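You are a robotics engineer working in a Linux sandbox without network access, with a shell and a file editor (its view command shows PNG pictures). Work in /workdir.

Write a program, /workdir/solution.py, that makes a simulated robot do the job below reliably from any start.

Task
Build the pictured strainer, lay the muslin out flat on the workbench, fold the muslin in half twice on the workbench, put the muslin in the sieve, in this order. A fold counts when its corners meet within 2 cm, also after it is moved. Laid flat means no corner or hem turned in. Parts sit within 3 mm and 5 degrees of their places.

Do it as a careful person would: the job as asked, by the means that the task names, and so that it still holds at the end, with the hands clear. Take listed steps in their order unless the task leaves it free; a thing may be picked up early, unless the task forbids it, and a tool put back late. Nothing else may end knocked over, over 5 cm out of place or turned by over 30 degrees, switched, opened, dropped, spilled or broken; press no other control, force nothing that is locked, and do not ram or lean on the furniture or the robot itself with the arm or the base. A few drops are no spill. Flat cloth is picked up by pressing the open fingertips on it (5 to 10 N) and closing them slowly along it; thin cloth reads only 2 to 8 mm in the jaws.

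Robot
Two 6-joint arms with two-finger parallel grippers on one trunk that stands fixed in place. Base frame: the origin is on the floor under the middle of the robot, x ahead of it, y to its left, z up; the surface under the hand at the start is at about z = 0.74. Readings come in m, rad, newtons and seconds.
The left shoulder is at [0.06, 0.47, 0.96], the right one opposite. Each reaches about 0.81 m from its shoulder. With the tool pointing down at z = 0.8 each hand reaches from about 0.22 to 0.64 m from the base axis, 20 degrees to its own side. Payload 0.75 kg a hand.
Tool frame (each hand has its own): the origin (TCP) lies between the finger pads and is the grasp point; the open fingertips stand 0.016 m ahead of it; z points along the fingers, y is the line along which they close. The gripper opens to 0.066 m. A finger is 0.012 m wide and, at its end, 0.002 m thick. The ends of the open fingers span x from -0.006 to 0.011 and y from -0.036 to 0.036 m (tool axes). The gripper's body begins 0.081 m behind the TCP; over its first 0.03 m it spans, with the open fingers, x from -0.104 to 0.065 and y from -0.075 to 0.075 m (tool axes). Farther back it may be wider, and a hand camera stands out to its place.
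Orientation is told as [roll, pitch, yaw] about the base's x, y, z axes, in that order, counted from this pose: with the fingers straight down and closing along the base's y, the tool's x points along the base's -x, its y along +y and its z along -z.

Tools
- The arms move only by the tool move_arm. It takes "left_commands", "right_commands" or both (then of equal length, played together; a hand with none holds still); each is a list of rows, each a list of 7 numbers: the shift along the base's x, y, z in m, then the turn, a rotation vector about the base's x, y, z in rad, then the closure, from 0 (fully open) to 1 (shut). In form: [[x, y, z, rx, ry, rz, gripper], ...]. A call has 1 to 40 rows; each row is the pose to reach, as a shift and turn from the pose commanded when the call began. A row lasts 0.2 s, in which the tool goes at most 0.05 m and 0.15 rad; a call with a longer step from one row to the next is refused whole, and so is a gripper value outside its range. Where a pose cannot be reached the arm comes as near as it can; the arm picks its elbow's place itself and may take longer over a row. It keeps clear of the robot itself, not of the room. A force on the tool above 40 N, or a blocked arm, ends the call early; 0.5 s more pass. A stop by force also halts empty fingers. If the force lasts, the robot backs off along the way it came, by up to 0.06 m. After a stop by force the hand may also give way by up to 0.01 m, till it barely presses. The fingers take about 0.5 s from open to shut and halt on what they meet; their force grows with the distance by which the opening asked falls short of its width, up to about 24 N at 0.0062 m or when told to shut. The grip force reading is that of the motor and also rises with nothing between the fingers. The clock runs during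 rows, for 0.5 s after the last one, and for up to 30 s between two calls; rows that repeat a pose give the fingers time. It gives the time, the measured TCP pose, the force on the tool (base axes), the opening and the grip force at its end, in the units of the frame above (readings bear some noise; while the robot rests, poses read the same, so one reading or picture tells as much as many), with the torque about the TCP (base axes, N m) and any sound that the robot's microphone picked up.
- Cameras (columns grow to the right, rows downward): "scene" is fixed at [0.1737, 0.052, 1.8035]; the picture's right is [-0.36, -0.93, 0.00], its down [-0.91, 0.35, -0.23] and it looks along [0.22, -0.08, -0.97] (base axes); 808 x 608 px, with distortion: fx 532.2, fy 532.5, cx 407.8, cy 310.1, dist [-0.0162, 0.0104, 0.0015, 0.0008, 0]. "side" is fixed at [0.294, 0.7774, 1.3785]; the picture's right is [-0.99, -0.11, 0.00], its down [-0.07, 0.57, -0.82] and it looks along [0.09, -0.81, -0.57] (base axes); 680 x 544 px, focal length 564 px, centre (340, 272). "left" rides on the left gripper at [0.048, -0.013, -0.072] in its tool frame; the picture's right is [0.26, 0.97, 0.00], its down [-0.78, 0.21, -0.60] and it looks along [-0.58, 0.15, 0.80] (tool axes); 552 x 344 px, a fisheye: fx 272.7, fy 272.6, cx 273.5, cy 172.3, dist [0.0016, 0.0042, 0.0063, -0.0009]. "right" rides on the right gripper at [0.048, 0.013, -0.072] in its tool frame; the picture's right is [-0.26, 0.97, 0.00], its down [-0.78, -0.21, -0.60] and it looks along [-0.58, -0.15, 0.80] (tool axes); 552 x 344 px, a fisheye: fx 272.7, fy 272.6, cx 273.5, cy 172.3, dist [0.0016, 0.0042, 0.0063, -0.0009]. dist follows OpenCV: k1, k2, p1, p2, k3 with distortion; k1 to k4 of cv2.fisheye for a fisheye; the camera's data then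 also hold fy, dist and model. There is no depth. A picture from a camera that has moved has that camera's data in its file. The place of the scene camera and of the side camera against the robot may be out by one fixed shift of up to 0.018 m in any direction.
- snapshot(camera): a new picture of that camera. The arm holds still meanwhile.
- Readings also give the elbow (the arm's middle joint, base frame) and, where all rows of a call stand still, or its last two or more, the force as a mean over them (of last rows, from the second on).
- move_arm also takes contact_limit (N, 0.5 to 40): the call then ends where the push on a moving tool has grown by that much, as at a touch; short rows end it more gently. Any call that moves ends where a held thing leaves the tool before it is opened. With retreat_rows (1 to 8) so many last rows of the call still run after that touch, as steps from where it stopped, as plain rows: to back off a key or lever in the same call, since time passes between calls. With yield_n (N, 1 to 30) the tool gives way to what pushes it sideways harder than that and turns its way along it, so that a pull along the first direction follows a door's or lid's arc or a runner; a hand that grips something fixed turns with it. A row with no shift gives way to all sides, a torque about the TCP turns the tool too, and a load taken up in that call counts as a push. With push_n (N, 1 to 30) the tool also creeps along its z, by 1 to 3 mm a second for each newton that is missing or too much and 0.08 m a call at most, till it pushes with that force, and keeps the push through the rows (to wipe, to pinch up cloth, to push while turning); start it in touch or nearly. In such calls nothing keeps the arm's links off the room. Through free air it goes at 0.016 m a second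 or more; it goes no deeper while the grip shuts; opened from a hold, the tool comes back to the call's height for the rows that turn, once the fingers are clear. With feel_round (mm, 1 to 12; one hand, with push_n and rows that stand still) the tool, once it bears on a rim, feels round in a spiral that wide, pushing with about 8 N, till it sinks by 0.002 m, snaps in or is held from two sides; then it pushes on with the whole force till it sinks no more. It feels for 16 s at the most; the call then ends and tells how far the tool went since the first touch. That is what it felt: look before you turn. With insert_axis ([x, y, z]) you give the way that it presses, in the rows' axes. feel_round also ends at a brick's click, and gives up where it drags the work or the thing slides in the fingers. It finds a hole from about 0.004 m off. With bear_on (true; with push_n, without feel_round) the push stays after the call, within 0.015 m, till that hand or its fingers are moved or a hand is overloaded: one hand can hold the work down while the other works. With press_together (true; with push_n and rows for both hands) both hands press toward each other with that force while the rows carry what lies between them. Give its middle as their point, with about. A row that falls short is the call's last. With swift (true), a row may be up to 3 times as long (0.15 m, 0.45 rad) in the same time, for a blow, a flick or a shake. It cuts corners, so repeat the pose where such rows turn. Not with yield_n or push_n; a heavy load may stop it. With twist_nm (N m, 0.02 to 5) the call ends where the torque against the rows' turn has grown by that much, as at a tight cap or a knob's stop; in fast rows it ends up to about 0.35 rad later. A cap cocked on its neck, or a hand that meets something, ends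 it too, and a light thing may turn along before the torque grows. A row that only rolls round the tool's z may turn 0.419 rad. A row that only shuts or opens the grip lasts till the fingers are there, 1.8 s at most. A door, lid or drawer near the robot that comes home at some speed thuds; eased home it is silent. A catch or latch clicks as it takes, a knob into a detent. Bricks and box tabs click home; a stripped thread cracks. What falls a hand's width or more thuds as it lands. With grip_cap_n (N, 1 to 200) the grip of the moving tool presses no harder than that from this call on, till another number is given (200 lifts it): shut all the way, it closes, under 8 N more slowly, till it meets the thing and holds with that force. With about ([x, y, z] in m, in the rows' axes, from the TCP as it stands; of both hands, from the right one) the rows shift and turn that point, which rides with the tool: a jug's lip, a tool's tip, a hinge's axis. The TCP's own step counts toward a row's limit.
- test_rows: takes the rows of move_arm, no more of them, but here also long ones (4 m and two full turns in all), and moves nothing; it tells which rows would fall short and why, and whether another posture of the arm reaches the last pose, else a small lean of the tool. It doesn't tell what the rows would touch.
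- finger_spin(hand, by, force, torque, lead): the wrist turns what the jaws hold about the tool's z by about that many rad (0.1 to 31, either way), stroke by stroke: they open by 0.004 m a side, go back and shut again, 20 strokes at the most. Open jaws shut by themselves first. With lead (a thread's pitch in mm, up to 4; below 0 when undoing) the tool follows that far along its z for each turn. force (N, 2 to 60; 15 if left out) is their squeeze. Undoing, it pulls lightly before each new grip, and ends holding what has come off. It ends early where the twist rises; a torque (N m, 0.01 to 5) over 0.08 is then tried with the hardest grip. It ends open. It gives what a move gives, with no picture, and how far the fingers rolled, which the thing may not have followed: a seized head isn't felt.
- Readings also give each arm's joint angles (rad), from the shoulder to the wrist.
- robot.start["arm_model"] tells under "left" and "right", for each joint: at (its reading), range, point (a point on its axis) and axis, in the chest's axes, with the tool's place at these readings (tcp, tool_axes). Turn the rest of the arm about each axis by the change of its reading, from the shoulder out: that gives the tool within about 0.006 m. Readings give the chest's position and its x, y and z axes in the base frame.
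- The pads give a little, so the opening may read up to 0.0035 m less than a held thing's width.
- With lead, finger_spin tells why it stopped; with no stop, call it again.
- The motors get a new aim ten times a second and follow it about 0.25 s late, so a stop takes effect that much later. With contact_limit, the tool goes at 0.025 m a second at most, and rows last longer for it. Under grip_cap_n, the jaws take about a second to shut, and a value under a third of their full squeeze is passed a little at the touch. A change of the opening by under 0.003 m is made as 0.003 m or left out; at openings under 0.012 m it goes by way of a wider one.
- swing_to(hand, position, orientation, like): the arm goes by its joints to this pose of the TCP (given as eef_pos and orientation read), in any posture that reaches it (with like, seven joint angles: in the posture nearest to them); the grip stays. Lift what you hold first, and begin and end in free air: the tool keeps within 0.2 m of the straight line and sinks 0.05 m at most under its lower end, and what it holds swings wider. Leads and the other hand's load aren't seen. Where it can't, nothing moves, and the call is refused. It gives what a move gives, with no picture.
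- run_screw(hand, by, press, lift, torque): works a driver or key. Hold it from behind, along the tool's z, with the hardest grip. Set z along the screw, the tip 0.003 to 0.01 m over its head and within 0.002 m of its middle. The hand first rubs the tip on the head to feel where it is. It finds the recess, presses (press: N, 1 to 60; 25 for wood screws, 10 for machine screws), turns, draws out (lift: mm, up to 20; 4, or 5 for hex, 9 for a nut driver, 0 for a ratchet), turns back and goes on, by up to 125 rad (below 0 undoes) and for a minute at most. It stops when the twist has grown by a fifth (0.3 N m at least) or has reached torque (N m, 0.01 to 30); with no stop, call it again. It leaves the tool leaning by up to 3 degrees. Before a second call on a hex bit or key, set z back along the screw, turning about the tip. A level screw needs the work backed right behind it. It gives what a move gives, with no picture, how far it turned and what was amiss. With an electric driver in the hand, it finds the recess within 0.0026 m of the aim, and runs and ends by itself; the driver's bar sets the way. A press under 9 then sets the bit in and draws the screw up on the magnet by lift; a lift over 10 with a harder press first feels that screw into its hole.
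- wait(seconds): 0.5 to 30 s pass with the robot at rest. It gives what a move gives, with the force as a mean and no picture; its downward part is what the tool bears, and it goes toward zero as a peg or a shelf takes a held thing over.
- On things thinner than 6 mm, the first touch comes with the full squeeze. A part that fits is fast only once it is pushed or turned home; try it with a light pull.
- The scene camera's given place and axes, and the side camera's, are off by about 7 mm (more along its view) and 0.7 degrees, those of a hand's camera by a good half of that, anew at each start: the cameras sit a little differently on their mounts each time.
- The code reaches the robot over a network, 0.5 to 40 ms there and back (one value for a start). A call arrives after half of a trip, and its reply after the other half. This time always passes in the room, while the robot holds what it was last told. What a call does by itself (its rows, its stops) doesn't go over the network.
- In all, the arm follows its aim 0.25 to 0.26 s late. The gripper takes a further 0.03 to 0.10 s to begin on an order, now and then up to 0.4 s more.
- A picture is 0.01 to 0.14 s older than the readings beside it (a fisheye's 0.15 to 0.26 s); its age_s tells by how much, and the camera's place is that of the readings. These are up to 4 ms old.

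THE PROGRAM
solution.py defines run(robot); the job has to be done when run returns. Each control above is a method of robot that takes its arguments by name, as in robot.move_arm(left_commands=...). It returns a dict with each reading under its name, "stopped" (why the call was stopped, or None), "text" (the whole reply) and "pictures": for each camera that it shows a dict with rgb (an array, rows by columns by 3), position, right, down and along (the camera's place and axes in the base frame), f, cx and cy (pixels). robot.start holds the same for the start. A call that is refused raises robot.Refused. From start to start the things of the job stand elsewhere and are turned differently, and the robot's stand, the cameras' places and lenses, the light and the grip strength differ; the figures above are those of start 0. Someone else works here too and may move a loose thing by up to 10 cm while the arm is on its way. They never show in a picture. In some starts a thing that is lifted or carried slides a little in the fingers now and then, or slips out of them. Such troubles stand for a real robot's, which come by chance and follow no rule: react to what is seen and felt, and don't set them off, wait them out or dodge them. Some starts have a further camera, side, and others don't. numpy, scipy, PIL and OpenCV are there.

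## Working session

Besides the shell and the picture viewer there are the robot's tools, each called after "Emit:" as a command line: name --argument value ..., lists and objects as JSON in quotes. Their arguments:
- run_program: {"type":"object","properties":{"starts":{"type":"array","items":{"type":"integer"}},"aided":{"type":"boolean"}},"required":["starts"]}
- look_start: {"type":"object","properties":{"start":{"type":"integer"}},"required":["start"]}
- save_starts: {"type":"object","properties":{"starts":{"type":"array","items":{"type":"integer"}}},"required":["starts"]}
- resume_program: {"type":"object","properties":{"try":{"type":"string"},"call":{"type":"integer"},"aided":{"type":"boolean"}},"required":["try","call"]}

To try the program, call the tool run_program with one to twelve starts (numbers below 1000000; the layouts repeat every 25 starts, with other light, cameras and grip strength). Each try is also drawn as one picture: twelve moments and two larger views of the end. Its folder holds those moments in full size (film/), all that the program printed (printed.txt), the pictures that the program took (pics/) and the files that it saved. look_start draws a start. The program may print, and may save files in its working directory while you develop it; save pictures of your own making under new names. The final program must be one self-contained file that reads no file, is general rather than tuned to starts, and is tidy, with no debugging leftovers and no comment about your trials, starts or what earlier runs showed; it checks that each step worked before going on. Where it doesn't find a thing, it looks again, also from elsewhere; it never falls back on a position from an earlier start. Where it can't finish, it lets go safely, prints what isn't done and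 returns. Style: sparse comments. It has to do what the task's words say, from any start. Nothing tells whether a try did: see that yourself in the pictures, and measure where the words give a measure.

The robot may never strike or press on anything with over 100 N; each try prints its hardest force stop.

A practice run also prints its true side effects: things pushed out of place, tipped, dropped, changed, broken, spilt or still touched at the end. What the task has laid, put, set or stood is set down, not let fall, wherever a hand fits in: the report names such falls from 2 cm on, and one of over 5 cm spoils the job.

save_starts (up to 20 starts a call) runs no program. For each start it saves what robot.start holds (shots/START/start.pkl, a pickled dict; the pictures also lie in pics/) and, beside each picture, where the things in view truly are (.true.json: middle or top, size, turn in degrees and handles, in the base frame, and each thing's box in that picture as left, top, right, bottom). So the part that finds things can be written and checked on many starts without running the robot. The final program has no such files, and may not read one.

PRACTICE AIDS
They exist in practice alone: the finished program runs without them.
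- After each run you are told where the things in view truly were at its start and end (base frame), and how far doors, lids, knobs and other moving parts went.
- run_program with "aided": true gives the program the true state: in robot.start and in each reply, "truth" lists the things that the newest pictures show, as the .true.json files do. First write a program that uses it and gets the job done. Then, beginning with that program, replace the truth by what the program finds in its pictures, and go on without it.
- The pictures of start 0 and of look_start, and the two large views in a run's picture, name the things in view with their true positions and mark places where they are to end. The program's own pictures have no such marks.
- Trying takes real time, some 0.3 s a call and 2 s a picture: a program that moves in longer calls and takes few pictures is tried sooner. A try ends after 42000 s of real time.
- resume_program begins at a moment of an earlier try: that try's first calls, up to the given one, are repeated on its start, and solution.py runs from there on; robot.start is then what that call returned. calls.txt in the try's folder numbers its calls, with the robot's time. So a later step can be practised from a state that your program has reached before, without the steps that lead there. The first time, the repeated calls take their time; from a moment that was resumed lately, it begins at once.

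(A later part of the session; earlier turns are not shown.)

```bash
cd /workdir && sed -n 255,373p src/fold.py
```

```text
        if turn:
            self.rig.play({arm: [shifted(way(T)[-1], at(np.clip(places[-1] - arm.tip[:2], -0.01, 0.01), 0.0))] * 2}, forces={arm: [-4 * UP, -UP]}, dogged=True)
        print('  slide', len(places), mm(self.local(places[-1]) - self.local(start)), round(np.degrees(turn)), 'miss', mm(self.local(arm.tip[:2]) - self.local(places[-1])))
        self.rig.go(arm, shifted(way(T)[-1], 0.04 * UP), step=0.015, dogged=True, gain=0)

    def lead(self, tracks, way=None, step=0.035, **options):
        """Leads hands that hold cloth through places over the bench; at the end the cloth hangs, or runs along a way."""
        ends = self.hands.stances({arm: Wish(track[-1] + BENCH * UP, *self.grips[arm].attitude(way)) for arm, track in tracks.items()})
        paths = self.hands.route({arm: ([p + BENCH * UP for p in track[:-1]], ends[arm]) for arm, track in tracks.items()})
        strainer = self.strainer()
        room = min(gap_to(between(A, B, t), strainer) for arm, path in paths.items() for A, B in zip([arm.pose, *path], path) for t in (0.33, 0.67, 1))
        if room < 0:
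            print('  ROOM', mm(room))
        if room < -0.008 or self.rig.move(paths, step, **options)['stopped'] or not all(map(self.holds, tracks)):
            raise Slip

    def draw(self, starts, along, track, way=None, step=0.03):
        """Leads hands from their starts through steps along a direction and up."""
        self.lead({arm: [p + at(d * along, h) for d, h in track] for arm, p in starts.items()}, way, step)

    def hoist(self, places):
        """Lifts the held cloth to hang from some places, and lets it come to rest."""
        self.lead({arm: [at(arm.tip, max(arm.tip[2] - BENCH, 0.03)), at(0.6 * arm.tip + 0.4 * p, 0.7 * p[2]), p] for arm, p in places.items()}, rest=4)

    def put_down(self):
        """Draws whatever still hangs from a hand out over the bench toward home, and lets go."""
        arms, diagonal = [arm for arm in self.rig.arms if self.holds(arm)], unit(self.ahead - self.leftward)
        if any(arm.tip[2] > BENCH + 0.045 for arm in arms):
            arm, other = arms[-1], self.rig.other(arms[-1])
            self.rig.jaws({other: 0.04})
            self.withdraw(other)
            track = [arm.tip + 0.05 * UP] + [at(self.home + d * diagonal, BENCH + h) for d, h in ((0.24, 0.37), (0.24, 0.3), (0.04, 0.04))]
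            self.hands.travel({arm: (track, self.hands.stances({arm: self.wish(arm, self.home + 0.022 * diagonal, 0.015)})[arm])}, 0.035)
            arms = [arm]
        if arms:
            self.release(*arms)
        self.withdraw()


class Folder(Bench):
    def pair(self, first, second, hand):
        """Corners for the left and the right hand; hand is 1 if the cloth lies to the left of the edge between them."""
        return {self.left: first.slanted(hand * np.pi / 4), self.right: second.slanted(-hand * np.pi / 4)}

    def take_edge(self, corners, box=None, ways=AT_HEM):
        self.take(corners, ways, box)
        for grip in self.grips.values():
            grip.face(np.sign(corners[self.left].slant) * self.ahead)

    def stretch(self):
        """Draws the hanging cloth taut, moving the right hand out until it trails its command; gives the span to keep."""
        arm, start = self.right, self.right.pose
        room = min(self.local(arm.tip)[1] - self.END - 0.03, 0.36 - norm(self.left.tip - arm.tip))
        for d in np.arange(0.02, room, 0.02):
            self.rig.go(arm, shifted(start, at(-d * self.leftward, 0.0)), step=0.014, gain=0)
            lag = d + (arm.pose - start)[:2, 3] @ self.leftward
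            DEV.setdefault('lags', []).append(int(mm(lag)))
            if not all(map(self.holds, self.rig.arms)):
                raise Slip
            if lag > 0.006:
                break
        print('  stretch', DEV.pop('lags', ''), mm(norm(self.left.tip - arm.tip)))
        return norm(self.left.tip - arm.tip) - 0.004

    def lay(self):
        """Hangs the cloth from both hands and draws it out over the bench toward the robot."""
        first, length = at(self.home + 0.02 * self.ahead - 0.012 * self.leftward, 0.0), SIDE - 0.018
        far = max([length] + [d for d in length + np.arange(0, 0.07, 0.005) if norm(first[:2] + d * self.ahead - self.left.shoulder[:2]) < 0.8
                              and self.local(first)[0] + d < self.FAR - 0.03])
        top, across = first + at(far * self.ahead, length + 0.025), at(-self.leftward, 0.0)
        self.hoist({self.left: top, self.right: top + np.clip(norm(self.left.tip - self.right.tip), 0.19, 0.21) * across})
        span, short = self.stretch(), at(self.left.tip - top, 0.0)
        dev_hang(self)
        track = first + np.array([short + at((far - 0.01) * self.ahead, length), at(0.025 * self.ahead, 0.024), 0.012 * UP])
        self.lead({self.left: track, self.right: track + span * across}, self.ahead, 0.03)

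    def drape(self, places):
        """Draws the lower half of the cloth up over the bench's edge; from these places it would hang down to home."""
        out = self.NEAR - 0.024 - self.local(self.home)[0]
        self.hoist({arm: p + at(out * self.ahead, 0.025) for arm, p in places.items()})
        track = [(out, -0.06), (0.05, -0.075), (0.11, -0.09), (SIDE / 2 + 0.012, -0.095), (SIDE / 2 + 0.004, 0.01 - SIDE / 2)]
        self.draw(places, self.ahead, track, None, 0.025)

    def spread(self, hand, ways):
        """Lays a heap out by two corners. Whichever corner hung lowest lies furthest away afterwards, and is next to the one at home."""
        print('  spread', hand)
        for attempt in range(4):
            patch = self.see('heap', 0.01)
            corners = patch.corners()
            first = max(corners, key=lambda c: c.p @ (0.5 * self.leftward - 0.85 * self.ahead) + 0.012 * c.turn)
            seconds = sorted(corners, key=lambda c: c.p @ (self.leftward if hand > 0 else -self.ahead) - 0.004 * c.turn)
            if not hand:
                self.take({self.right: seconds[0]}, ways)
                self.rig.go(self.right, shifted(self.right.pose, 0.06 * UP))
                break
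            for second in seconds[:3 if attempt > 1 and norm(first.p - self.home) < 0.035 else 1]:
                if self.can_pinch(self.pair(first, second, hand), ways[0]):
                    self.take_edge(self.pair(first, second, hand), None, ways)
                    return self.lay()
            shift = self.home - first.p + 0.02 * first.inward
            shift -= max(self.local(patch.rim + shift)[:, 1].max() + 0.004 - self.EDGE, 0) * self.leftward
            if not attempt and norm(shift) > 0.03:
                start = patch.middle + (0.1 * patch.area / SIDE ** 2 - 0.01) * unit(shift)
                self.slide([start, start + shift], 0.045)
            else:
                self.slide([first.p + 0.022 * first.inward, self.home + 0.012 * (self.ahead - self.leftward)], 0.013)
            self.withdraw(self.right)

    def way_home(self, box):
        shift = self.home - box[0]
        u, w = self.local(box + shift).T
        return shift + np.clip(self.NEAR + 0.024 - u.min(), 0.008, 0.06) * self.ahead - np.clip(w.max() + 0.008 - self.EDGE, 0, 0.04) * self.leftward

    def bring_home(self, box):
        shift = self.way_home(box)
        start = box.mean(0) + 0.085 * unit(shift)
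        self.slide([start, start + shift + 0.003 * unit(shift)])

    def iron(self, patch, box, depth):
```

```bash
cd /workdir && cat src/arm.py
```

```text
HAND = 0.2
UPPER, FORE, KINK = np.hypot(0.06, 0.3), 0.3, np.arctan2(0.06, 0.3)
LOW = np.array([-2.9, -1.7, 0.45, -2.9, -1.7, -2.9])
HIGH = np.array([2.9, 1.19, 2.95, 2.9, 2.1, 2.9])
STICTION = np.array([3.0, 18.0, 7.0, 1.0, 4.0, 3.5]) * 1e-3
STIFFNESS = np.array([60.0, 150.0, 330.0, 30.0, 60.0, 30.0])
PAD = np.array([0.0025, 0.0, 0.0])


def spin(axis, a):
    c, s = np.cos(a), np.sin(a)
    return np.array([[c, 0, s], [0, 1, 0], [-s, 0, c]] if axis == 1 else [[c, -s, 0], [s, c, 0], [0, 0, 1]])


def between(A, B, t):
    return frame(rot(t * rotvec(B[:3, :3] @ A[:3, :3].T)) @ A[:3, :3], A[:3, 3] + t * (B[:3, 3] - A[:3, 3]))


def apart(A, B):
    return norm(B[:3, 3] - A[:3, 3]), norm(rotvec(B[:3, :3] @ A[:3, :3].T))


def shifted(T, d):
    return frame(T[:3, :3], T[:3, 3] + d)


class Arm:
    """One arm's kinematics and state. Poses are those of the pads' middle, with the joints' errors taken out."""

    def __init__(self, name, start):
        self.name, self.side = name, 1 if name == 'left' else -1
        self.shoulder = np.array(start['arm_model'][name]['point'][1]) + start['chest position']
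        self.errors = np.zeros(6)
        self.read(start)
        self.aim, self.synced = self.told, False
        self.bias, self.stiction, self.drag = np.array([0, 0.005, 0.002, 0, 0.001, 0]), STICTION.copy(), np.zeros(6)
        self.grip = float(np.clip(1 - self.width / GAPE, 0, 1))
        self.mount = self.nominal = inv(self.pose) @ View(start['pictures'][name]).pose

    def read(self, reply):
        n, s = self.name, -self.side
        self.told = told = frame(Rotation.from_euler('xyz', reply[n + '_orientation']).as_matrix() @ DOWN, reply[n + '_eef_pos'])
        joints = np.array(reply[n + '_joint angles'])[[0, 1, 3, 4, 5, 6]] * [s, 1, 1, s, 1, s]
        self.q = self.ik(shifted(told, told[:3, :3] @ PAD), joints)
        if np.abs(self.q - joints).max() > 0.02:
            self.q = joints
        self.force = np.array(reply[n + '_force'])
        self.width = reply[n + '_width']

    def chain(self, q):
        """Shoulder, elbow and wrist points, and the tool's pose."""
        R = spin(2, q[0]) @ spin(1, q[1])
        elbow = self.shoulder + R @ [0.06, 0.0, 0.3]
        R = R @ spin(1, q[2])
        wrist = elbow + FORE * R[:, 2]
        R = R @ spin(2, q[3]) @ spin(1, q[4]) @ spin(2, q[5])
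        return np.array([self.shoulder, elbow, wrist]), frame(R, wrist + R @ (PAD + [0, 0, HAND]))

    def fk(self, q):
        return self.chain(q)[1]

    def ik(self, T, near=None):
        near, most = (np.zeros(6), 2.3) if near is None else (near, np.pi / 2)
        w = apply(T, -PAD - [0, 0, HAND]) - self.shoulder
        bend = np.arccos(np.clip((w @ w - UPPER ** 2 - FORE ** 2) / (2 * UPPER * FORE), -1, 1))
        lift = np.arctan2(np.hypot(w[0], w[1]), w[2]) - np.arctan2(FORE * np.sin(bend), UPPER + FORE * np.cos(bend))
        M = (spin(2, heading(w)) @ spin(1, lift + bend)).T @ T[:3, :3]
        pitch, roll = np.arccos(np.clip(M[2, 2], -1, 1)), np.arctan2(M[1, 2], M[0, 2])
        if abs(wrap(roll - near[3])) > most:
            pitch, roll = -pitch, roll + np.pi
        roll = near[3] + wrap(roll - near[3])
        twist = heading(((spin(2, roll) @ spin(1, pitch)).T @ M)[:, 0])
        return np.array([heading(w), lift - KINK, bend + KINK, roll, pitch, near[5] + wrap(twist - near[5])])

    def reaches(self, T, margin=0.0):
        q = self.ik(T) - self.errors
        return bool(np.all(q > LOW + margin) and np.all(q < HIGH - margin) and (q[4] > 0.3 or abs(np.sin(q[3]) * np.sin(q[4])) < 0.04))

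    def awkward(self, R, p):
        """A cost for each of many poses: infinite out of range, and growing as the wrist straightens out of the arm's plane."""
        w = p - R @ (PAD + [0, 0, HAND]) - self.shoulder
        bend = np.arccos(np.clip((norm(w) ** 2 - UPPER ** 2 - FORE ** 2) / (2 * UPPER * FORE), -1, 1))
        lift = np.arctan2(norm(w[:, :2]), w[:, 2]) - np.arctan2(FORE * np.sin(bend), UPPER + FORE * np.cos(bend))
        out = at(unit(w[:, :2]), 0.0)
        forearm = np.sin(lift + bend)[:, None] * out + np.cos(lift + bend)[:, None] * UP
        across = np.cross(UP, out)
        aside, under, along = (np.sum(R[:, :, 2] * axis, -1) for axis in (across, np.cross(across, forearm), forearm))
        pitch, roll = np.arccos(np.clip(along, -1, 1)), np.abs(np.arctan2(aside, under))
        fine = (lift - KINK - self.errors[1] < HIGH[1]) & (pitch < HIGH[4] - 0.1) & (((pitch > 0.38) & (roll < 1.9)) | (np.abs(aside) < 0.012))
        return np.where(fine, np.maximum(0.6 - pitch, 0) + 0.3 * np.maximum(roll - 0.8, 0), np.inf)

    @property
    def pose(self):
        return self.fk(self.q + self.errors)

    @property
    def p(self):
        return self.pose[:3, 3]

    @property
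    def tip(self):
        return apply(self.pose, [0, 0, TIP])

    def sag(self, q):
        """How far the command must lead the joints against gravity."""
        joints, T = self.chain(q)
        out = np.hypot(*(np.vstack([joints, T[:3, 3]]) - self.shoulder)[:, :2].T)
        hand = 0.65 * out[2] + 0.35 * out[3]
        return -np.array([0, 0.032 * out[1] + 0.013 * out[2] + 0.04 * hand, 0.006 * out[2] + 0.018 * hand - 0.024 * out[1], 0, 0, 0])

    def strain(self, q, force):
        """How far the command must lead the joints for the hand to push with a force."""
        torque = np.array([(self.fk(q + d) - self.fk(q))[:3, 3] @ force for d in np.eye(6) * 1e-6]) / 1e-6
        return torque / STIFFNESS

    def guess_aim(self, stuck):
        """After a stop or a row that fell short, the commanded pose can only be guessed from the joints."""
        C = self.fk(self.q + self.sag(self.q) + self.bias + stuck * self.stiction * self.drag)
        self.aim, self.synced = shifted(C, -C[:3, :3] @ PAD), False

    def commands(self, poses, forces=None):
        """What to command so that the hand passes through these poses; also the joints' last goals and directions."""
        q, drag, out = self.q, np.zeros(6), []
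        lead = self.ik(shifted(self.aim, self.aim[:3, :3] @ PAD), q) - q - self.sag(q) - self.bias
        lead = np.clip(lead, -self.stiction, self.stiction)
        for k, T in enumerate(poses):
            goal = self.ik(T, q + self.errors) - self.errors
            ahead = goal if forces is None else self.ik(shifted(T, 0.002 * unit(forces[k] - 1e-6 * UP)), q + self.errors) - self.errors
            drag, q = np.where(np.abs(ahead - q) > 0.001, np.sign(ahead - q), drag), np.where(np.abs(goal - q) > 0.001, goal, q)
            c = q + self.sag(q) + self.bias + np.where(drag == 0, lead, self.stiction * drag)
            C = self.fk(c if forces is None else c + self.strain(q, forces[k]))
            out.append(shifted(C, -C[:3, :3] @ PAD))
        return out, q, drag

    def row(self, T, grip):
        return np.r_[(T - self.aim)[:3, 3], rotvec(T[:3, :3] @ self.aim[:3, :3].T), grip].tolist()

    def learn(self, start, goal, drag, gain):
        """Updates the friction model from where the joints came to rest in free air."""
        miss = gain * np.clip(goal - self.q, -0.6 * STICTION - 0.002, 0.6 * STICTION + 0.002) * (drag != 0)
        turned = (drag * self.drag < 0) * np.where(np.abs(goal - start) < 0.06, 0.5, 0.3)
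        self.stiction = np.clip(self.stiction + turned * drag * miss, 0.4 * STICTION, 1.7 * STICTION)
        self.bias = np.clip(self.bias + (1 - turned) * miss, -0.01 - STICTION, 0.01 + STICTION)

    def bearing(self, p):
        return heading(np.asarray(p)[:2] - self.shoulder[:2])

    def hold(self, tip, yaw=None, lean=0.0, most=1.3):
        """Pose with the fingertips at a point and the closing line level, leaning out no more than the reach needs."""
        yaw = self.bearing(tip) if yaw is None else yaw
        out = 1.0 if abs(wrap(yaw - self.bearing(tip))) <= np.pi / 2 else -1.0
        for a in np.arange(lean, max(most, lean) + 0.001, 0.03):
            R = spin(2, yaw) @ spin(1, -out * a) @ DOWN
            T = frame(R, tip - TIP * R[:, 2])
            if self.reaches(T):
                break
        return T

    def body(self, q):
        """Balls that cover the arm and hand: middles and radii."""
        joints, T = self.chain(q)
        t = np.linspace(0, 1, 7)[:, None]
        hand = [[0, 0, 0], [0, 0, -0.05], [0, 0, -0.1], [0, 0, -0.15], [-0.08, 0, -0.1], [0.05, 0, -0.085],
                [0, 0.055, -0.1], [0, -0.055, -0.1]]
        balls = np.vstack([joints[0] + t * (joints[1] - joints[0]), joints[1] + t * (joints[2] - joints[1]), apply(T, hand)])
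        return balls, np.array([0.06] * 7 + [0.045] * 7 + [0.02, 0.04, 0.055, 0.05, 0.04, 0.025, 0.03, 0.03])

    def hides(self, eye, points, q=None):
        """Which points the arm hides from an eye."""
        balls, radii = self.body(self.q + self.errors if q is None else q)
        ray = np.asarray(points) - eye
        t = np.clip((balls - eye) @ ray.T / np.sum(ray * ray, -1), 0, 1)
        return np.any(norm(eye + t[..., None] * ray - balls[:, None]) < radii[:, None], 0)


class Rig:
    """Moves the arms and takes pictures."""

    def __init__(self, robot):
        self.robot = robot
        self.left, self.right = self.arms = Arm('left', robot.start), Arm('right', robot.start)
        self.scene_pose, self.halted = None, False

    def other(self, arm):
        return self.left if arm is self.right else self.right

    def take(self, reply):
        for arm in self.arms:
            arm.read(reply)
        return reply

    def play(self, plans, grips=None, forces=None, gain=0.8, **options):
        """Plays one pose a row for each arm in plans; grips and forces give its closures and pushes by row."""
        grips, forces = grips or {}, forces or {}
        aims = {arm: arm.commands(poses, forces.get(arm)) for arm, poses in plans.items()}
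        starts = {arm: arm.q for arm in plans}
        reply = self.send({arm: list(zip(aims[arm][0], grips.get(arm, [arm.grip] * len(plans[arm])))) for arm in plans}, **options)
        for arm, (_, goal, drag) in aims.items():
            free = gain and arm not in forces and not self.halted
            if free and arm.synced:
                arm.learn(starts[arm], goal, drag, gain)
            arm.drag = np.where(drag == 0, arm.drag, drag)
            if free and not arm.synced and np.all(drag[:3] != 0):
                arm.guess_aim(1.0)
        return reply

    def send(self, rows, dogged=False, swift=False):
        """Commands rows of pose and closure. It goes on after a row that falls short, and when dogged after a stop too."""
        done, count, mishaps = 0, len(next(iter(rows.values()))), 0
        while done < count:
            part, owners = {arm: [(arm.aim, arm.grip)] for arm in rows}, []
            for i in range(done, count):
                steps = [apart(part[arm][-1][0], rows[arm][i][0]) for arm in rows]
                n = int(np.ceil(max(max(d / 0.049, w / 0.147, 1e-3) for d, w in steps) / (3 if swift else 1)))
                if len(owners) + n > 40:
                    break
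                for arm, way in part.items():
                    way += [(between(way[-1][0], rows[arm][i][0], j / n), rows[arm][i][1]) for j in range(1, n + 1)]
                owners += [i] * n
            commands = {arm.name + '_commands': [arm.row(*row) for row in way[1:]] for arm, way in part.items()}
            reply = self.take(self.robot.move_arm(**commands, **({'swift': True} if swift else {})))
            short = [arm for arm in rows if arm.name + ' hand out of reach' in reply['text']]
            self.halted = bool(reply['stopped'] or short)
            row = self.halted and re.search(r'row (\d+)', reply['stopped'] or reply['text'].split('out of reach')[1])
            last = min(int(row[1]), len(owners)) if row else len(owners)
            for arm, way in part.items():
                arm.aim, arm.grip = way[last]
                if reply['stopped'] or arm in short:
                    arm.guess_aim(0.0 if reply['stopped'] else 0.5)
            done, mishaps = owners[last - 1] + 1, mishaps + self.halted
            if mishaps > 8 or (reply['stopped'] and not dogged):
                break
        return reply

    def allows(self, arm, poses):
        """Whether the robot would follow these poses, which it doesn't where it comes too near itself."""
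        rows = [arm.row(T, arm.grip) for T in arm.commands(poses)[0]]
        return 'would fall short' not in self.robot.test_rows(**{arm.name + '_commands': rows})['text']

    def swing(self, arm, T):
        """Goes to a pose by an absolute command, so that the commanded pose is known again."""
        aim = arm.commands([T])[0][0]
        q = arm.ik(T) * [-arm.side, 1, 1, -arm.side, 1, -arm.side]
        angles = Rotation.from_matrix(aim[:3, :3] @ DOWN).as_euler('xyz')
        self.take(self.robot.swing_to(hand=arm.name, position=aim[:3, 3].tolist(), orientation=angles.tolist(),
                                      like=np.insert(q, 2, 0.0).tolist()))
        arm.aim, arm.synced = aim, True

    def press(self, goals, newtons, rows=3):
        """Pushes straight down with hands that bear on something at about these poses."""
        forces = -UP * np.linspace(0, newtons, rows + 1)[1:, None]
        return self.play({arm: [T] * rows for arm, T in goals.items()}, forces={arm: forces for arm in goals})

    def move(self, paths, step=0.04, grip=None, rest=0, **options):
        """Leads each arm in paths through its poses; the arms pass them together and ease into the last."""
        paths = {arm: [arm.pose, *poses] for arm, poses in paths.items()}
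        count = len(next(iter(paths.values())))
        spans = [max(max(d / step, w / max(0.125, 3 * step - 0.02), 1e-6) for d, w in (apart(*p[i:i + 2]) for p in paths.values()))
                 for i in range(count - 1)]
        marks = np.r_[0, np.cumsum(spans)]
        ease = [e for e in (0.5, 0.12) if e < 0.7 * marks[-1] and e * step > 0.002]
        top = marks[-1] - (ease[0] if ease else 0)
        times = [*np.linspace(0, top, int(np.ceil(top)) + 1)[1:], *(marks[-1] - np.array([*ease[1:], 0] if ease else []))]
        times += [marks[-1]] * rest
        index = np.clip(np.searchsorted(marks, times) - 1, 0, count - 2)
        plans = {arm: [between(p[i], p[i + 1], (t - marks[i]) / spans[i]) for i, t in zip(index, times)]
                 for arm, p in paths.items()}
        return self.play(plans, None if grip is None else {arm: [grip] * len(times) for arm in plans}, **options)

    def go(self, arm, *poses, **options):
        return self.move({arm: poses}, **options)

    def ease_down(self, arm, goal):
        """Comes down to a pose so that every joint arrives turning as it would on the further way down."""
        q = arm.ik(goal, arm.q)
        turn = arm.ik(shifted(goal, -0.012 * UP), q) - q
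        turn += np.where(turn < -1e-4, -0.007, 0.007)
        return self.play({arm: [arm.fk(q - turn * t) for t in (1, 1, 1, 0.8, 0.6, 0.4, 0.25, 0.13, 0.05, 0)]}, gain=0.55)

    def settle(self, goals, within=0.001, tries=3):
        """Corrects what is left between the hands and their goals."""
        for _ in range(tries):
            off = {arm: [T] for arm, T in goals.items() if apart(arm.pose, T)[0] > within or apart(arm.pose, T)[1] > 12 * within}
            if not off:
                break
            self.move(off)

    def jaws(self, widths, rows=1, **options):
        """Opens or shuts hands to these widths, evenly over so many rows."""
        ramps = {arm: np.linspace(arm.grip, np.clip(1 - w / GAPE, 0, 1), rows + 1)[1:] for arm, w in widths.items()}
        return self.send({arm: [(arm.aim, g) for g in ramp] for arm, ramp in ramps.items()}, **options)

    def wait(self, seconds):
        return self.take(self.robot.wait(seconds=seconds))

    def look(self, arm=None):
        """A picture from a hand's camera or the scene camera, with the camera's calibrated pose."""
        name = arm.name if arm else 'scene'
        view = View(self.robot.snapshot(camera=name)['pictures'][name])
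        if arm:
            view.pose = arm.pose @ arm.mount
        elif self.scene_pose is not None:
            view.pose = self.scene_pose
        return view
```

```bash
cd /workdir && cat src/reach.py src/exp29.py src/dev.py
```

```text
# The hand as boxes in the tool's frame: fingers, knuckles, rail, both camera mounts and wrist.
HAND_BOXES = np.array([[[-0.011, -0.024, -0.025], [0.011, 0.024, -0.005]], [[-0.022, -0.05, -0.081], [0.022, 0.05, -0.03]],
                       [[-0.037, -0.075, -0.115], [0.037, 0.075, -0.081]], [[0.0, -0.028, -0.1], [0.066, 0.028, -0.06]],
                       [[-0.108, -0.03, -0.14], [0.0, 0.03, -0.078]], [[-0.04, -0.045, -0.24], [0.04, 0.045, -0.115]]])
HAND_CORNERS = np.array([[box[i, 0], box[j, 1], box[k, 2]] for box in HAND_BOXES for i in (0, 1) for j in (0, 1) for k in (0, 1)])


def tilted(yaw, tilt):
    """Orientations with the fingers turned by yaw about the vertical and then swung out by the level vector tilt."""
    yaw, tilt = np.atleast_1d(yaw), np.atleast_2d(tilt)
    return rot(at(tilt[:, ::-1] * [1, -1], 0.0)) @ rot(yaw[:, None] * UP) @ DOWN


def yaw_and_tilt(T):
    tilt = unit(T[:2, 2]) * np.arccos(np.clip(-T[2, 2], -1, 1))
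    return heading(DOWN @ tilted(0.0, tilt)[0].T @ -T[:3, 0]), tilt


def tip_of(T):
    return apply(T, [0, 0, TIP])


def rocked(T, e, angle):
    """T turned about its fingertips so that the finger on the side of e goes down."""
    R = rot(angle * np.cross(UP, e)) @ T[:3, :3]
    return frame(R, tip_of(T) - TIP * R[:, 2])


def span_at(height):
    """How far out from the shoulder the wrist gets at a height above it."""
    steep = HIGH[1] + KINK - 0.02
    drop = UPPER * np.cos(steep) - height
    hanging = UPPER * np.sin(steep) + np.sqrt(np.maximum(FORE ** 2 - drop ** 2, 0))
    return np.where(drop > 0.04, hanging, np.sqrt(np.maximum(0.596 ** 2 - height ** 2, 0)))


def gap_to(T, points):
    local = apply(inv(T), points[norm(points - T[:3, 3]) < 0.3])[:, None]
    beyond = np.maximum(HAND_BOXES[:, 0] - local, local - HAND_BOXES[:, 1])
    return (norm(np.maximum(beyond, 0)) + np.minimum(beyond.max(-1), 0)).min(initial=1.0)


def clearance(T, points):
    """How far a hand stays from the bench, from the robot's own stand and from some points."""
    x, _, z = apply(T, HAND_CORNERS[8:]).T
    return min(gap_to(T, points), z.min() - BENCH + 0.004, np.maximum(x - 0.172, z - 0.89).min())


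def forearms_gap(arms, poses):
    lines = [np.linspace(*arm.chain(arm.ik(T))[0][1:], 9) for arm, T in zip(arms, poses)]
    return min(gap_to(poses[0], lines[1]) - 0.04, gap_to(poses[1], lines[0]) - 0.04, norm(lines[0][:, None] - lines[1]).min() - 0.08)


def hand_gaps(first, second):
    """For all pairs of two hands' poses, the widest gap that a plane between them leaves."""
    line = second[0, :3, 3] - first[0, :3, 3]
    if norm(line[:2]) > 0.4:
        return np.ones((len(first), len(second)))
    turn, rise = (a.ravel() for a in np.meshgrid(heading(line) + np.arange(-0.9, 1, 0.3), np.arange(-0.9, 1, 0.225)))
    normals = at((toward(turn) * np.cos(rise)).T, np.sin(rise))
    a, b = (np.float32((HAND_CORNERS @ T[:, :3, :3].transpose(0, 2, 1) + T[:, None, :3, 3]) @ normals.T) for T in (first, second))
    return (b.min(1)[None] - a.max(1)[:, None]).max(-1)


class Wish:
    """A place for the fingertips with the yaw and tilt that would suit best.

    With level the closing line stays level; work gives the poses that the hand will take there, which must be free too."""

    def __init__(self, tip, yaw, tilt, level=False, last=None, turns=(-1.2, 1.2), flip=False, work=lambda T: [T]):
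        self.tip, self.yaw, self.tilt = tip, yaw, np.asarray(tilt, float)
        self.level, self.last, self.turns, self.flip, self.work = level, last, turns, flip, work


class Hands:
    """Leads the fingertips along paths, turning and leaning the hands as reach and obstacles demand."""

    def __init__(self, rig, obstacles):
        self.rig, self.obstacles = rig, obstacles

    def options(self, arm, wish):
        """Poses for a wish with their costs and shortfalls, the cheapest first."""
        bearing, tilt = arm.bearing(wish.tip), wish.tilt
        yaw = np.clip(wish.yaw, bearing - 2.75, bearing + 2.75)
        step = 0.1 if wish.level else 0.2
        yaws = yaw + step * np.arange(round(wish.turns[0] / step), round(wish.turns[1] / step) + 1)
        yaws = np.r_[yaws, [bearing] * int(yaws[0] < bearing < yaws[-1]), *[yaws + a for a in (-np.pi, np.pi) if wish.flip]]
        yaws = yaws[np.abs(yaws - bearing) < 2.8]
        if wish.level:
            yaws, leans = (g.ravel() for g in np.meshgrid(yaws, np.arange(-0.95, 0.96, 0.05)))
            tilts = toward(yaws).T * leans[:, None]
        else:
            tilts = [lean * toward(bearing + np.arange(-1.2, 1.21, 0.2)).T for lean in np.arange(0.1, 1.7, 0.1)]
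            tilts += [tilt + r * toward(np.arange(8) * np.pi / 4).T for r in (0.1, 0.25)]
            tilts = np.vstack([tilt, [0, 0], *tilts] + ([wish.last[1]] if wish.last else []))
            yaws, tilts = np.repeat(yaws, len(tilts)), np.tile(tilts, (len(yaws), 1))
        R = tilted(yaws, tilts)
        pads = wish.tip - TIP * R[:, :, 2] + 0.005 * np.abs(R[:, 2, :1]) * UP
        wrist = pads - R @ (PAD + [0, 0, HAND]) - arm.shoulder
        short = np.maximum(norm(wrist[:, :2]) - np.minimum(span_at(wrist[:, 2] - 0.035 * wish.level), span_at(wrist[:, 2]) - 0.012 * wish.level), 0)
        pads -= short[:, None] * at(unit(wrist[:, :2]), 0.0)
        cost = np.abs(wrap(yaws - yaw, np.pi)) + 0.6 * (np.abs(yaws - yaw) > np.pi / 2) + norm(tilts - tilt) + 100 * short + arm.awkward(R, pads)
        if wish.last:
            cost += 0.5 * np.abs(yaws - wish.last[0]) + 0.7 * norm(tilts - wish.last[1])
        best = np.argsort(cost)[:400]
        poses = np.tile(np.eye(4), (len(best), 1, 1))
        poses[:, :3, :3], poses[:, :3, 3] = R[best], pads[best]
        return cost[best], poses, short[best]

    def stances(self, wishes, strict=False):
        """Poses for one or both hands that keep clear of things and of each other."""
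        arms = self.rig.arms
        costs, poses, shorts = zip(*(self.options(arm, wishes[arm]) if arm in wishes else (np.zeros(1), arm.pose[None], np.zeros(1)) for arm in arms))
        gaps = hand_gaps(*poses)
        total, rooms = costs[0][:, None] + costs[1] + 200 * np.maximum(0.014 - gaps, 0), {}
        while True:
            pair = np.unravel_index(np.argmin(total), total.shape)
            chosen = [poses[0][pair[0]], poses[1][pair[1]]]
            if not np.isfinite(total[pair]):
                raise Failure('a place is out of reach')
            fresh = [k for k, arm in enumerate(arms) if arm in wishes and (arm, pair[k]) not in rooms]
            for k in fresh:
                work = wishes[arms[k]].work(chosen[k])
                room = rooms[arms[k], pair[k]] = min(min(clearance(T, self.obstacles), float(arms[k].reaches(T))) for T in work)
                cost = 40 * max(0.012 - room, 0) + 300 * max(0.004 - room, 0) + 2 * (room <= 0) if arms[k].reaches(chosen[k]) else np.inf
                (total.T if k else total)[pair[k]] += cost
            if not fresh:
                if pair in rooms or len(rooms) > 900:
                    break
                rooms[pair] = forearms_gap(arms, chosen)
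                total[pair] += 200 * max(0.012 - rooms[pair], 0)
        self.cost = total[pair]
        self.why = gaps[pair], [(shorts[k][pair[k]], rooms.get((arm, pair[k]))) for k, arm in enumerate(arms)]
        if strict and (gaps[pair] < 0.007 or any(shorts[k][pair[k]] > 0.003 or rooms.get((arm, pair[k]), 1) < 0.001 for k, arm in enumerate(arms))):
            raise Failure('a place is out of reach')
        return {arm: T for arm, T in zip(arms, chosen) if arm in wishes}

    def route(self, routes):
        """Each route lists places for the fingertips and ends in a pose; gives poses in which the hands turn evenly on the way."""
        places = {arm: np.array([arm.tip, *way, tip_of(T)]) for arm, (way, T) in routes.items()}
        marks = np.r_[0, np.cumsum(np.max([norm(np.diff(p, axis=0)) for p in places.values()], 0) + 1e-6)]
        times = np.concatenate([[0]] + [np.linspace(a, b, int(np.ceil((b - a) / 0.04)) + 1)[1:] for a, b in zip(marks, marks[1:])])
        steps = [{arm: arm.pose for arm in routes}] + [{arm: T for arm, (_, T) in routes.items()}] * (len(times) - 1)

        def attitude(arm, T):
            yaw, tilt = yaw_and_tilt(T)
            return np.r_[arm.bearing(T[:3, 3]) + wrap(yaw - arm.bearing(T[:3, 3])), tilt]

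        def swept(A, B):
            return [between(A, B, t) for t in (0, 0.35, 0.7)]

        def wish(arm, i, neighbour, careful):
            first, final, last = (attitude(arm, steps[k][arm]) for k in (0, -1, neighbour))
            now = first + np.clip(1.4 * times[i] / marks[-1] - 0.15, 0, 1) * (final - first)
            now += 0.6 * careful * (last - now)
            return Wish(np.array([np.interp(times[i], marks, c) for c in places[arm].T]), now[0], now[1:], last=(last[0], last[1:]),
                        work=lambda T: swept(T, steps[neighbour][arm]) if careful else [T])

        inner = range(1, len(times) - 1)
        for i in inner:
            steps[i] = self.stances({arm: wish(arm, i, i - 1, False) for arm in routes})
        for side in (1, -1):
            for i in inner[::-side]:
                tight = {arm: min(clearance(T, self.obstacles) for T in swept(steps[i][arm], steps[i + side][arm])) < 0.002 for arm in routes}
                if any(tight.values()):
                    steps[i] = self.stances({arm: wish(arm, i, i + side, tight[arm]) for arm in routes})
        return {arm: [step[arm] for step in steps[1:]] for arm in routes}

    def travel(self, routes, step=0.04, **options):
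        return self.rig.move(self.route(routes), step, **options)

def run(robot):
    try:
        if robot.start['clock']>100: f=from_strip(robot,'058')
        else:
            job=Job(robot);rig=job.rig
            job.calibrate();save_state(job)
            b=Builder(job);b.legs();b.sieve()
            save_state(job,'built.pkl');print('built',round(rig.clock))
            f=Folder(job);print('home',mm(f.local(f.home)));DEV['limit']=rig.clock+230
            f.make_room();f.withdraw()
            f.first_fold(*f.flatten())
        endgame(f)
    except Exception as e: failed(e)


import pickle, os
np.set_printoptions(linewidth=200, suppress=True, precision=4)
LOG=[]
KNOWN={}
def print(*a):
    with open('log.txt','a') as f: f.write(' '.join(str(x) for x in a)+'\n')
def note_truth(T):
    legs=[t for t in T if t['name']=='bamboo leg']
    if legs: KNOWN['legs']=legs
    KNOWN.update({t['name']:t for t in T[::-1]})
_look=Rig.look
def look(self,arm=None,tag=''):
    name=arm.name if arm else 'scene'
    r=self.robot.snapshot(camera=name);T=r.get('truth') or []
    if not KNOWN: note_truth(self.robot.start.get('truth') or [])
    note_truth(T)
    view=View(r['pictures'][name])
    if arm: view.pose=arm.pose@arm.mount
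    elif self.scene_pose is not None: view.pose=self.scene_pose
    import sys
    tag=tag or sys._getframe(1).f_code.co_name
    LOG.append(1);view.number=len(LOG);view.truth=T
    state={a.name:dict(pose=a.pose,q=a.q,errors=a.errors,mount=a.mount,width=a.width) for a in self.arms}
    pickle.dump((name,tag,dict(r['pictures'][name],pose=view.pose,state=state,calls=CALLS[0]),T),open('snap%03d.pkl'%len(LOG),'wb'))
    return view
Rig.look=look
def side(rig,tag=''):
    try: r=rig.robot.snapshot(camera='side')
    except rig.robot.Refused: return
    LOG.append(1);pickle.dump(('side',tag,r['pictures']['side'],r.get('truth') or []),open('snap%03d.pkl'%len(LOG),'wb'))
CALLS=[0]
_take=Rig.take
def take(self,reply):
    self.clock=reply['clock']
    import re,sys
    where=[]
    fr=sys._getframe(1)
    while fr: where.append(fr.f_code.co_name);fr=fr.f_back
    where='<'.join(w for w in where if w not in('send','play','move','go','travel','run','<module>'))[:28]
    if reply['stopped']: print('   STOP',round(reply['clock'],1),where,reply['stopped'][8:52])
    for m in re.findall(r'(\w+) hand out of reach[^(]*\(([^)]*)',reply['text']): 
        if reply['clock']>DEV.get('short',0)+3: print('   SHORT',round(reply['clock'],1),where,m[0],m[1][:30])
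        DEV['short']=reply['clock']
    return _take(self,reply)
Rig.take=take
def save_state(job,name='state.pkl'):
    pickle.dump(dict(arms={a.name:(a.errors,a.mount,a.nominal) for a in job.rig.arms},scene=job.rig.scene_pose,stand=job.stand,board=job.board,known=KNOWN),open(name,'wb'))
def load_state(job,name):
    d=pickle.load(open(name,'rb'))
    for a in job.rig.arms: a.errors,a.mount,a.nominal=d['arms'][a.name]
    job.rig.scene_pose,job.stand,job.board=d['scene'],d['stand'],d['board'];KNOWN.update(d['known'])
def true_stand():
    s=KNOWN['drip stand'];return level([*s['centre'][:2],np.radians(s['yaw']+90)],BOARD)
def dev_leg(b,view,corner):
    if 'legs' not in KNOWN: return ''
    S=true_stand();want=np.array([corner[0]*.0875,corner[1]*.0875,SOCKET_FLOOR+LEG/2])
    d,t=min(((apply(inv(S),t['centre'])-want,t['tilt']) for t in KNOWN['legs']),key=lambda x:norm(x[0]))
    return 'TRUE',(d*1000).round(1),t
def dev_sieve(b,view):
    t=[t for t in view.truth if t['name']=='sieve' and 'centre' in t]
    if not t: return ''
    t=t[0];S=true_stand()
    return 'TRUE',(apply(inv(S),t['centre'])*1000).round(1),t['tilt'],wrap(t['yaw']-KNOWN['drip stand']['yaw'],90),t['foot_top_z']

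def start_no():
    import re
    return int(re.search(r'start(\d+)',os.getcwd())[1])
def quick(job):
    name=f'/workdir/states/{start_no()}.pkl'
    if os.path.exists(name): load_state(job,name);job.park()
    else: job.calibrate();save_state(job)
def mus():
    m=KNOWN['muslin'];return np.array(m['own_corners']),m.get('lies_open')
def true_corners(f):
    G=f.job.stand@inv(true_stand());c=apply(G,mus()[0]);c[:,2]=mus()[0][:,2];return c
def try_build(job):
    job.calibrate();save_state(job)
    b=Builder(job)
    try: b.legs();b.sieve()
    except Failure as e:
        print('FAIL',e);job.rig.jaws({a:0.06 for a in job.rig.arms});job.park()
    save_state(job,'built.pkl')
    print('end',job.rig.clock)
def mm(x): return np.round(np.asarray(x)*1000).astype(int)

import itertools
DEV=dict(away=0,sieve=0,tries=22,aside=0.064,track=[(.05,.048),(.1,.042),(.135,.032)],jut=.023,slant=.12,short2=.003,rock=.6,bite=.02,edge=0,on=0,thin=0.00115,beyond=0.002)
def ordered(f,box):
    c=true_corners(f);ways=[np.roll(c[::d],k,0) for d in (1,-1) for k in range(4)]
    return min(ways,key=lambda x:np.sum(np.minimum(norm(x[:,:2]-box),.15)))
def dev_pinch(f,grasps,how):
    for arm in grasps: f.rig.look(arm,'pinched')
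    c=true_corners(f);name=[n+str(w.index(how)) for n,w in (('H',AT_HEM),('T',TOP_LAYER),('B',BOTH_LAYERS)) if how in w][0]
    print('  pinch',name,*[f'{a.name[0]}{a.width*1000:.1f} t{np.sort(mm(norm(c-a.tip)))[0]} s{np.degrees(f.grips[a].skew):.0f}' for a,(T,e) in grasps.items()],'#',len(LOG))
def dev_hang(f):
    f.rig.look(None,'hang');side(f.rig,'hang');c=true_corners(f);out=[]
    for a in f.rig.arms:
        i=np.argmin(norm(c-a.tip));b=min([(i+1)%4,(i-1)%4],key=lambda m:c[m,2]);out.append(norm(c[b]-a.tip))
    print('  hang',mm(out),'f',*[round(float(np.dot(a.force[:2],f.leftward))) for a in f.rig.arms])
def dev_state(f,patch,box,flaws):
    if f.rig.clock>DEV.get('limit',1e9): raise Failure('time')
    if patch.area<.5*SIDE**2: return print('state',round(f.rig.clock),mus()[1],'#',len(LOG))
    c=ordered(f,box);d=norm(c[:,:2]-box-.004*unit(box.mean(0)-box))
    print('state',round(f.rig.clock),mus()[1],*[f'{mm(x)}/{mm(y)}z{mm(p[2]-BENCH)}' for x,y,p in zip(flaws,d,c)],'at',mm(f.local(box[0])-f.local(f.home)),'#',len(LOG))
def dev_half(f,hem,flaws):
    c=true_corners(f);low=c[np.argsort(c[:,2])[:2]];low=low[np.argsort(-low[:,1])];o=f.local(f.home);wide=norm(hem[1]-hem[0])>.2
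    print('  half',mm(flaws),'seen',mm(f.local(hem[:2])-o).ravel(),'off',mm(f.local(low[:,:2])-f.local(hem[:1+wide])).ravel(),'#',len(LOG))
    if wide: DEV['low']=[int(np.argmin(norm(c-p))) for p in low]
def dev_tips(f,tag):
    f.rig.look(None,tag);c=true_corners(f);a,b=DEV.get('low',(0,1));d=(b-a)%4;c=c[[a,(a-d)%4,(b+d)%4,b]];loc=f.local(c[:,:2])
    if tag.endswith('1'): print(tag.upper(),round(f.rig.clock),'L',mm(loc[1]-loc[0]),'R',mm(loc[2]-loc[3]),'z',mm(c[:,2]-BENCH),'#',len(LOG))
    else: print(tag.upper(),round(f.rig.clock),mm(loc[0]-f.local(f.home if tag!='end' else f.job.stand[:2,3])),*mm(loc[1:]-loc[0]),'z',mm(c[:,2]-BENCH),'gap',mm(norm(loc[:,None]-loc).max()),mm(norm(c[:,None]-c).max()),'#',len(LOG))
def trace_build(*a):
    with open('build.txt','a') as f: f.write(' '.join(str(x) for x in a)+'\n')
DEV_ASIDE=[0,0,0,0]
def resumed(robot,run='031'):
    old=pickle.load(open(f'/workdir/shots/{start_no()%25}/start.pkl','rb'))
    robot.start['pictures']=old['pictures']
    for k in old: robot.start.setdefault(k,old[k])
    job=Job(robot);load_state(job,f'/workdir/runs/{run}_start{start_no()}/built.pkl')
    f=Folder(job);job.rig.clock=0
    f.follow_strainer();f.home=f.choose_home();f.withdraw()
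    return f
def measure(f,xy):
    arm=f.right;T=f.hands.stances({arm:f.wish(arm,xy,0.0)})[arm];f.visit({arm:shifted(T,0.03*UP)},grip=0.9);f.rig.go(arm,shifted(T,0.008*UP),step=0.015);z=[]
    for n in (5,15):
        f.rig.play({arm:[T]*3},forces={arm:[-0.7*n*UP,-n*UP,-n*UP]},dogged=True);z.append(round((arm.tip[2]-BENCH)*1000,1))
    f.rig.go(arm,shifted(T,0.03*UP),step=0.015,gain=0);return [float(x) for x in z]

def dev_held(f):
    for a in f.rig.arms: f.rig.look(a,'held')
    c=true_corners(f);B=f.bench[:3,:3]
    print('  held',*[a.name[0]+' '+' '.join(str(mm((p-a.tip)@B)) for p in c[np.argsort(c[:,2])] if norm(p-a.tip)<.07) for a in f.rig.arms])
def dev_inspect(f,box,ks,tag):
    ends={arm:Corner(box[k],unit(box.mean(0)-box[k] if len(ks)<2 else unit(box[k-1]-box[k])+unit(box[k-3]-box[k])),slant=arm.side*np.pi/4*(len(ks)>1)) for arm,k in ks.items()}
    if not f.can_pinch(ends): return print('  no inspect')
    f.visit({arm:shifted(T,0.04*UP-0.02*at(T[:2,2],0.0)-0.017*e) for arm,(T,e) in f.grasps(ends,AT_HEM[0]).items()},grip=0.0)
    for arm in ends: f.rig.look(arm,tag)
    f.withdraw(*ends)
def layers(f):
    c=true_corners(f);a,b=DEV.get('low',(0,1));d=(b-a)%4;return c[[a,(a-d)%4,(b+d)%4,b]]
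def dev_low(f,spot):
    a=f.left;f.rig.look(a,'low');p=apply(a.pose,[0,a.width/2,TIP]);print('  low',mm([*(f.local(p[:2])-spot),p[2]-BENCH]),'tips',*[mm([*(f.local(c[:2])-spot),c[2]-BENCH]) for c in layers(f)])
def dev_scooped(f):
    a=f.left;f.rig.look(a,'pinched')
    print('  scooped',round(a.width*1000,1),*[mm((p-a.tip)@a.pose[:3,:3]) for p in layers(f)],'#',len(LOG))
def dev_jut(f,tip,goal,box):
    print('  jutted',mm(f.local(tip)-f.local(goal)),'true',mm(f.local(layers(f)[0,:2])-f.local(goal)),round(np.degrees(heading(box[1]-box[0])-heading(-f.leftward))),'#',len(LOG))
def endgame(f):
    tip=f.second_fold();dev_tips(f,'fold2');print('  tip',mm(f.local(tip)-f.local(layers(f)[0,:2])))
    f.scoop(tip);f.carry();f.rig.look(f.left,'inspect3');f.withdraw();dev_tips(f,'end')
    trace_build('  end', dev_sieve(None, f.rig.look()), [dev_leg(None, None, c)[1:] for c in CORNERS])
def from_strip(robot,run):
    f=resumed(robot,run);c=true_corners(f);o=np.argsort(-c[:,1]);a=min(o[:2],key=lambda k:c[k,2]);DEV['low']=[a,[k for k in o[2:] if (k-a)%2][0]]
    dev_tips(f,'fold1');return f
def failed(e):
    import traceback;print('FAIL',repr(e),[(x.name,x.lineno) for x in traceback.extract_tb(e.__traceback__)])
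```

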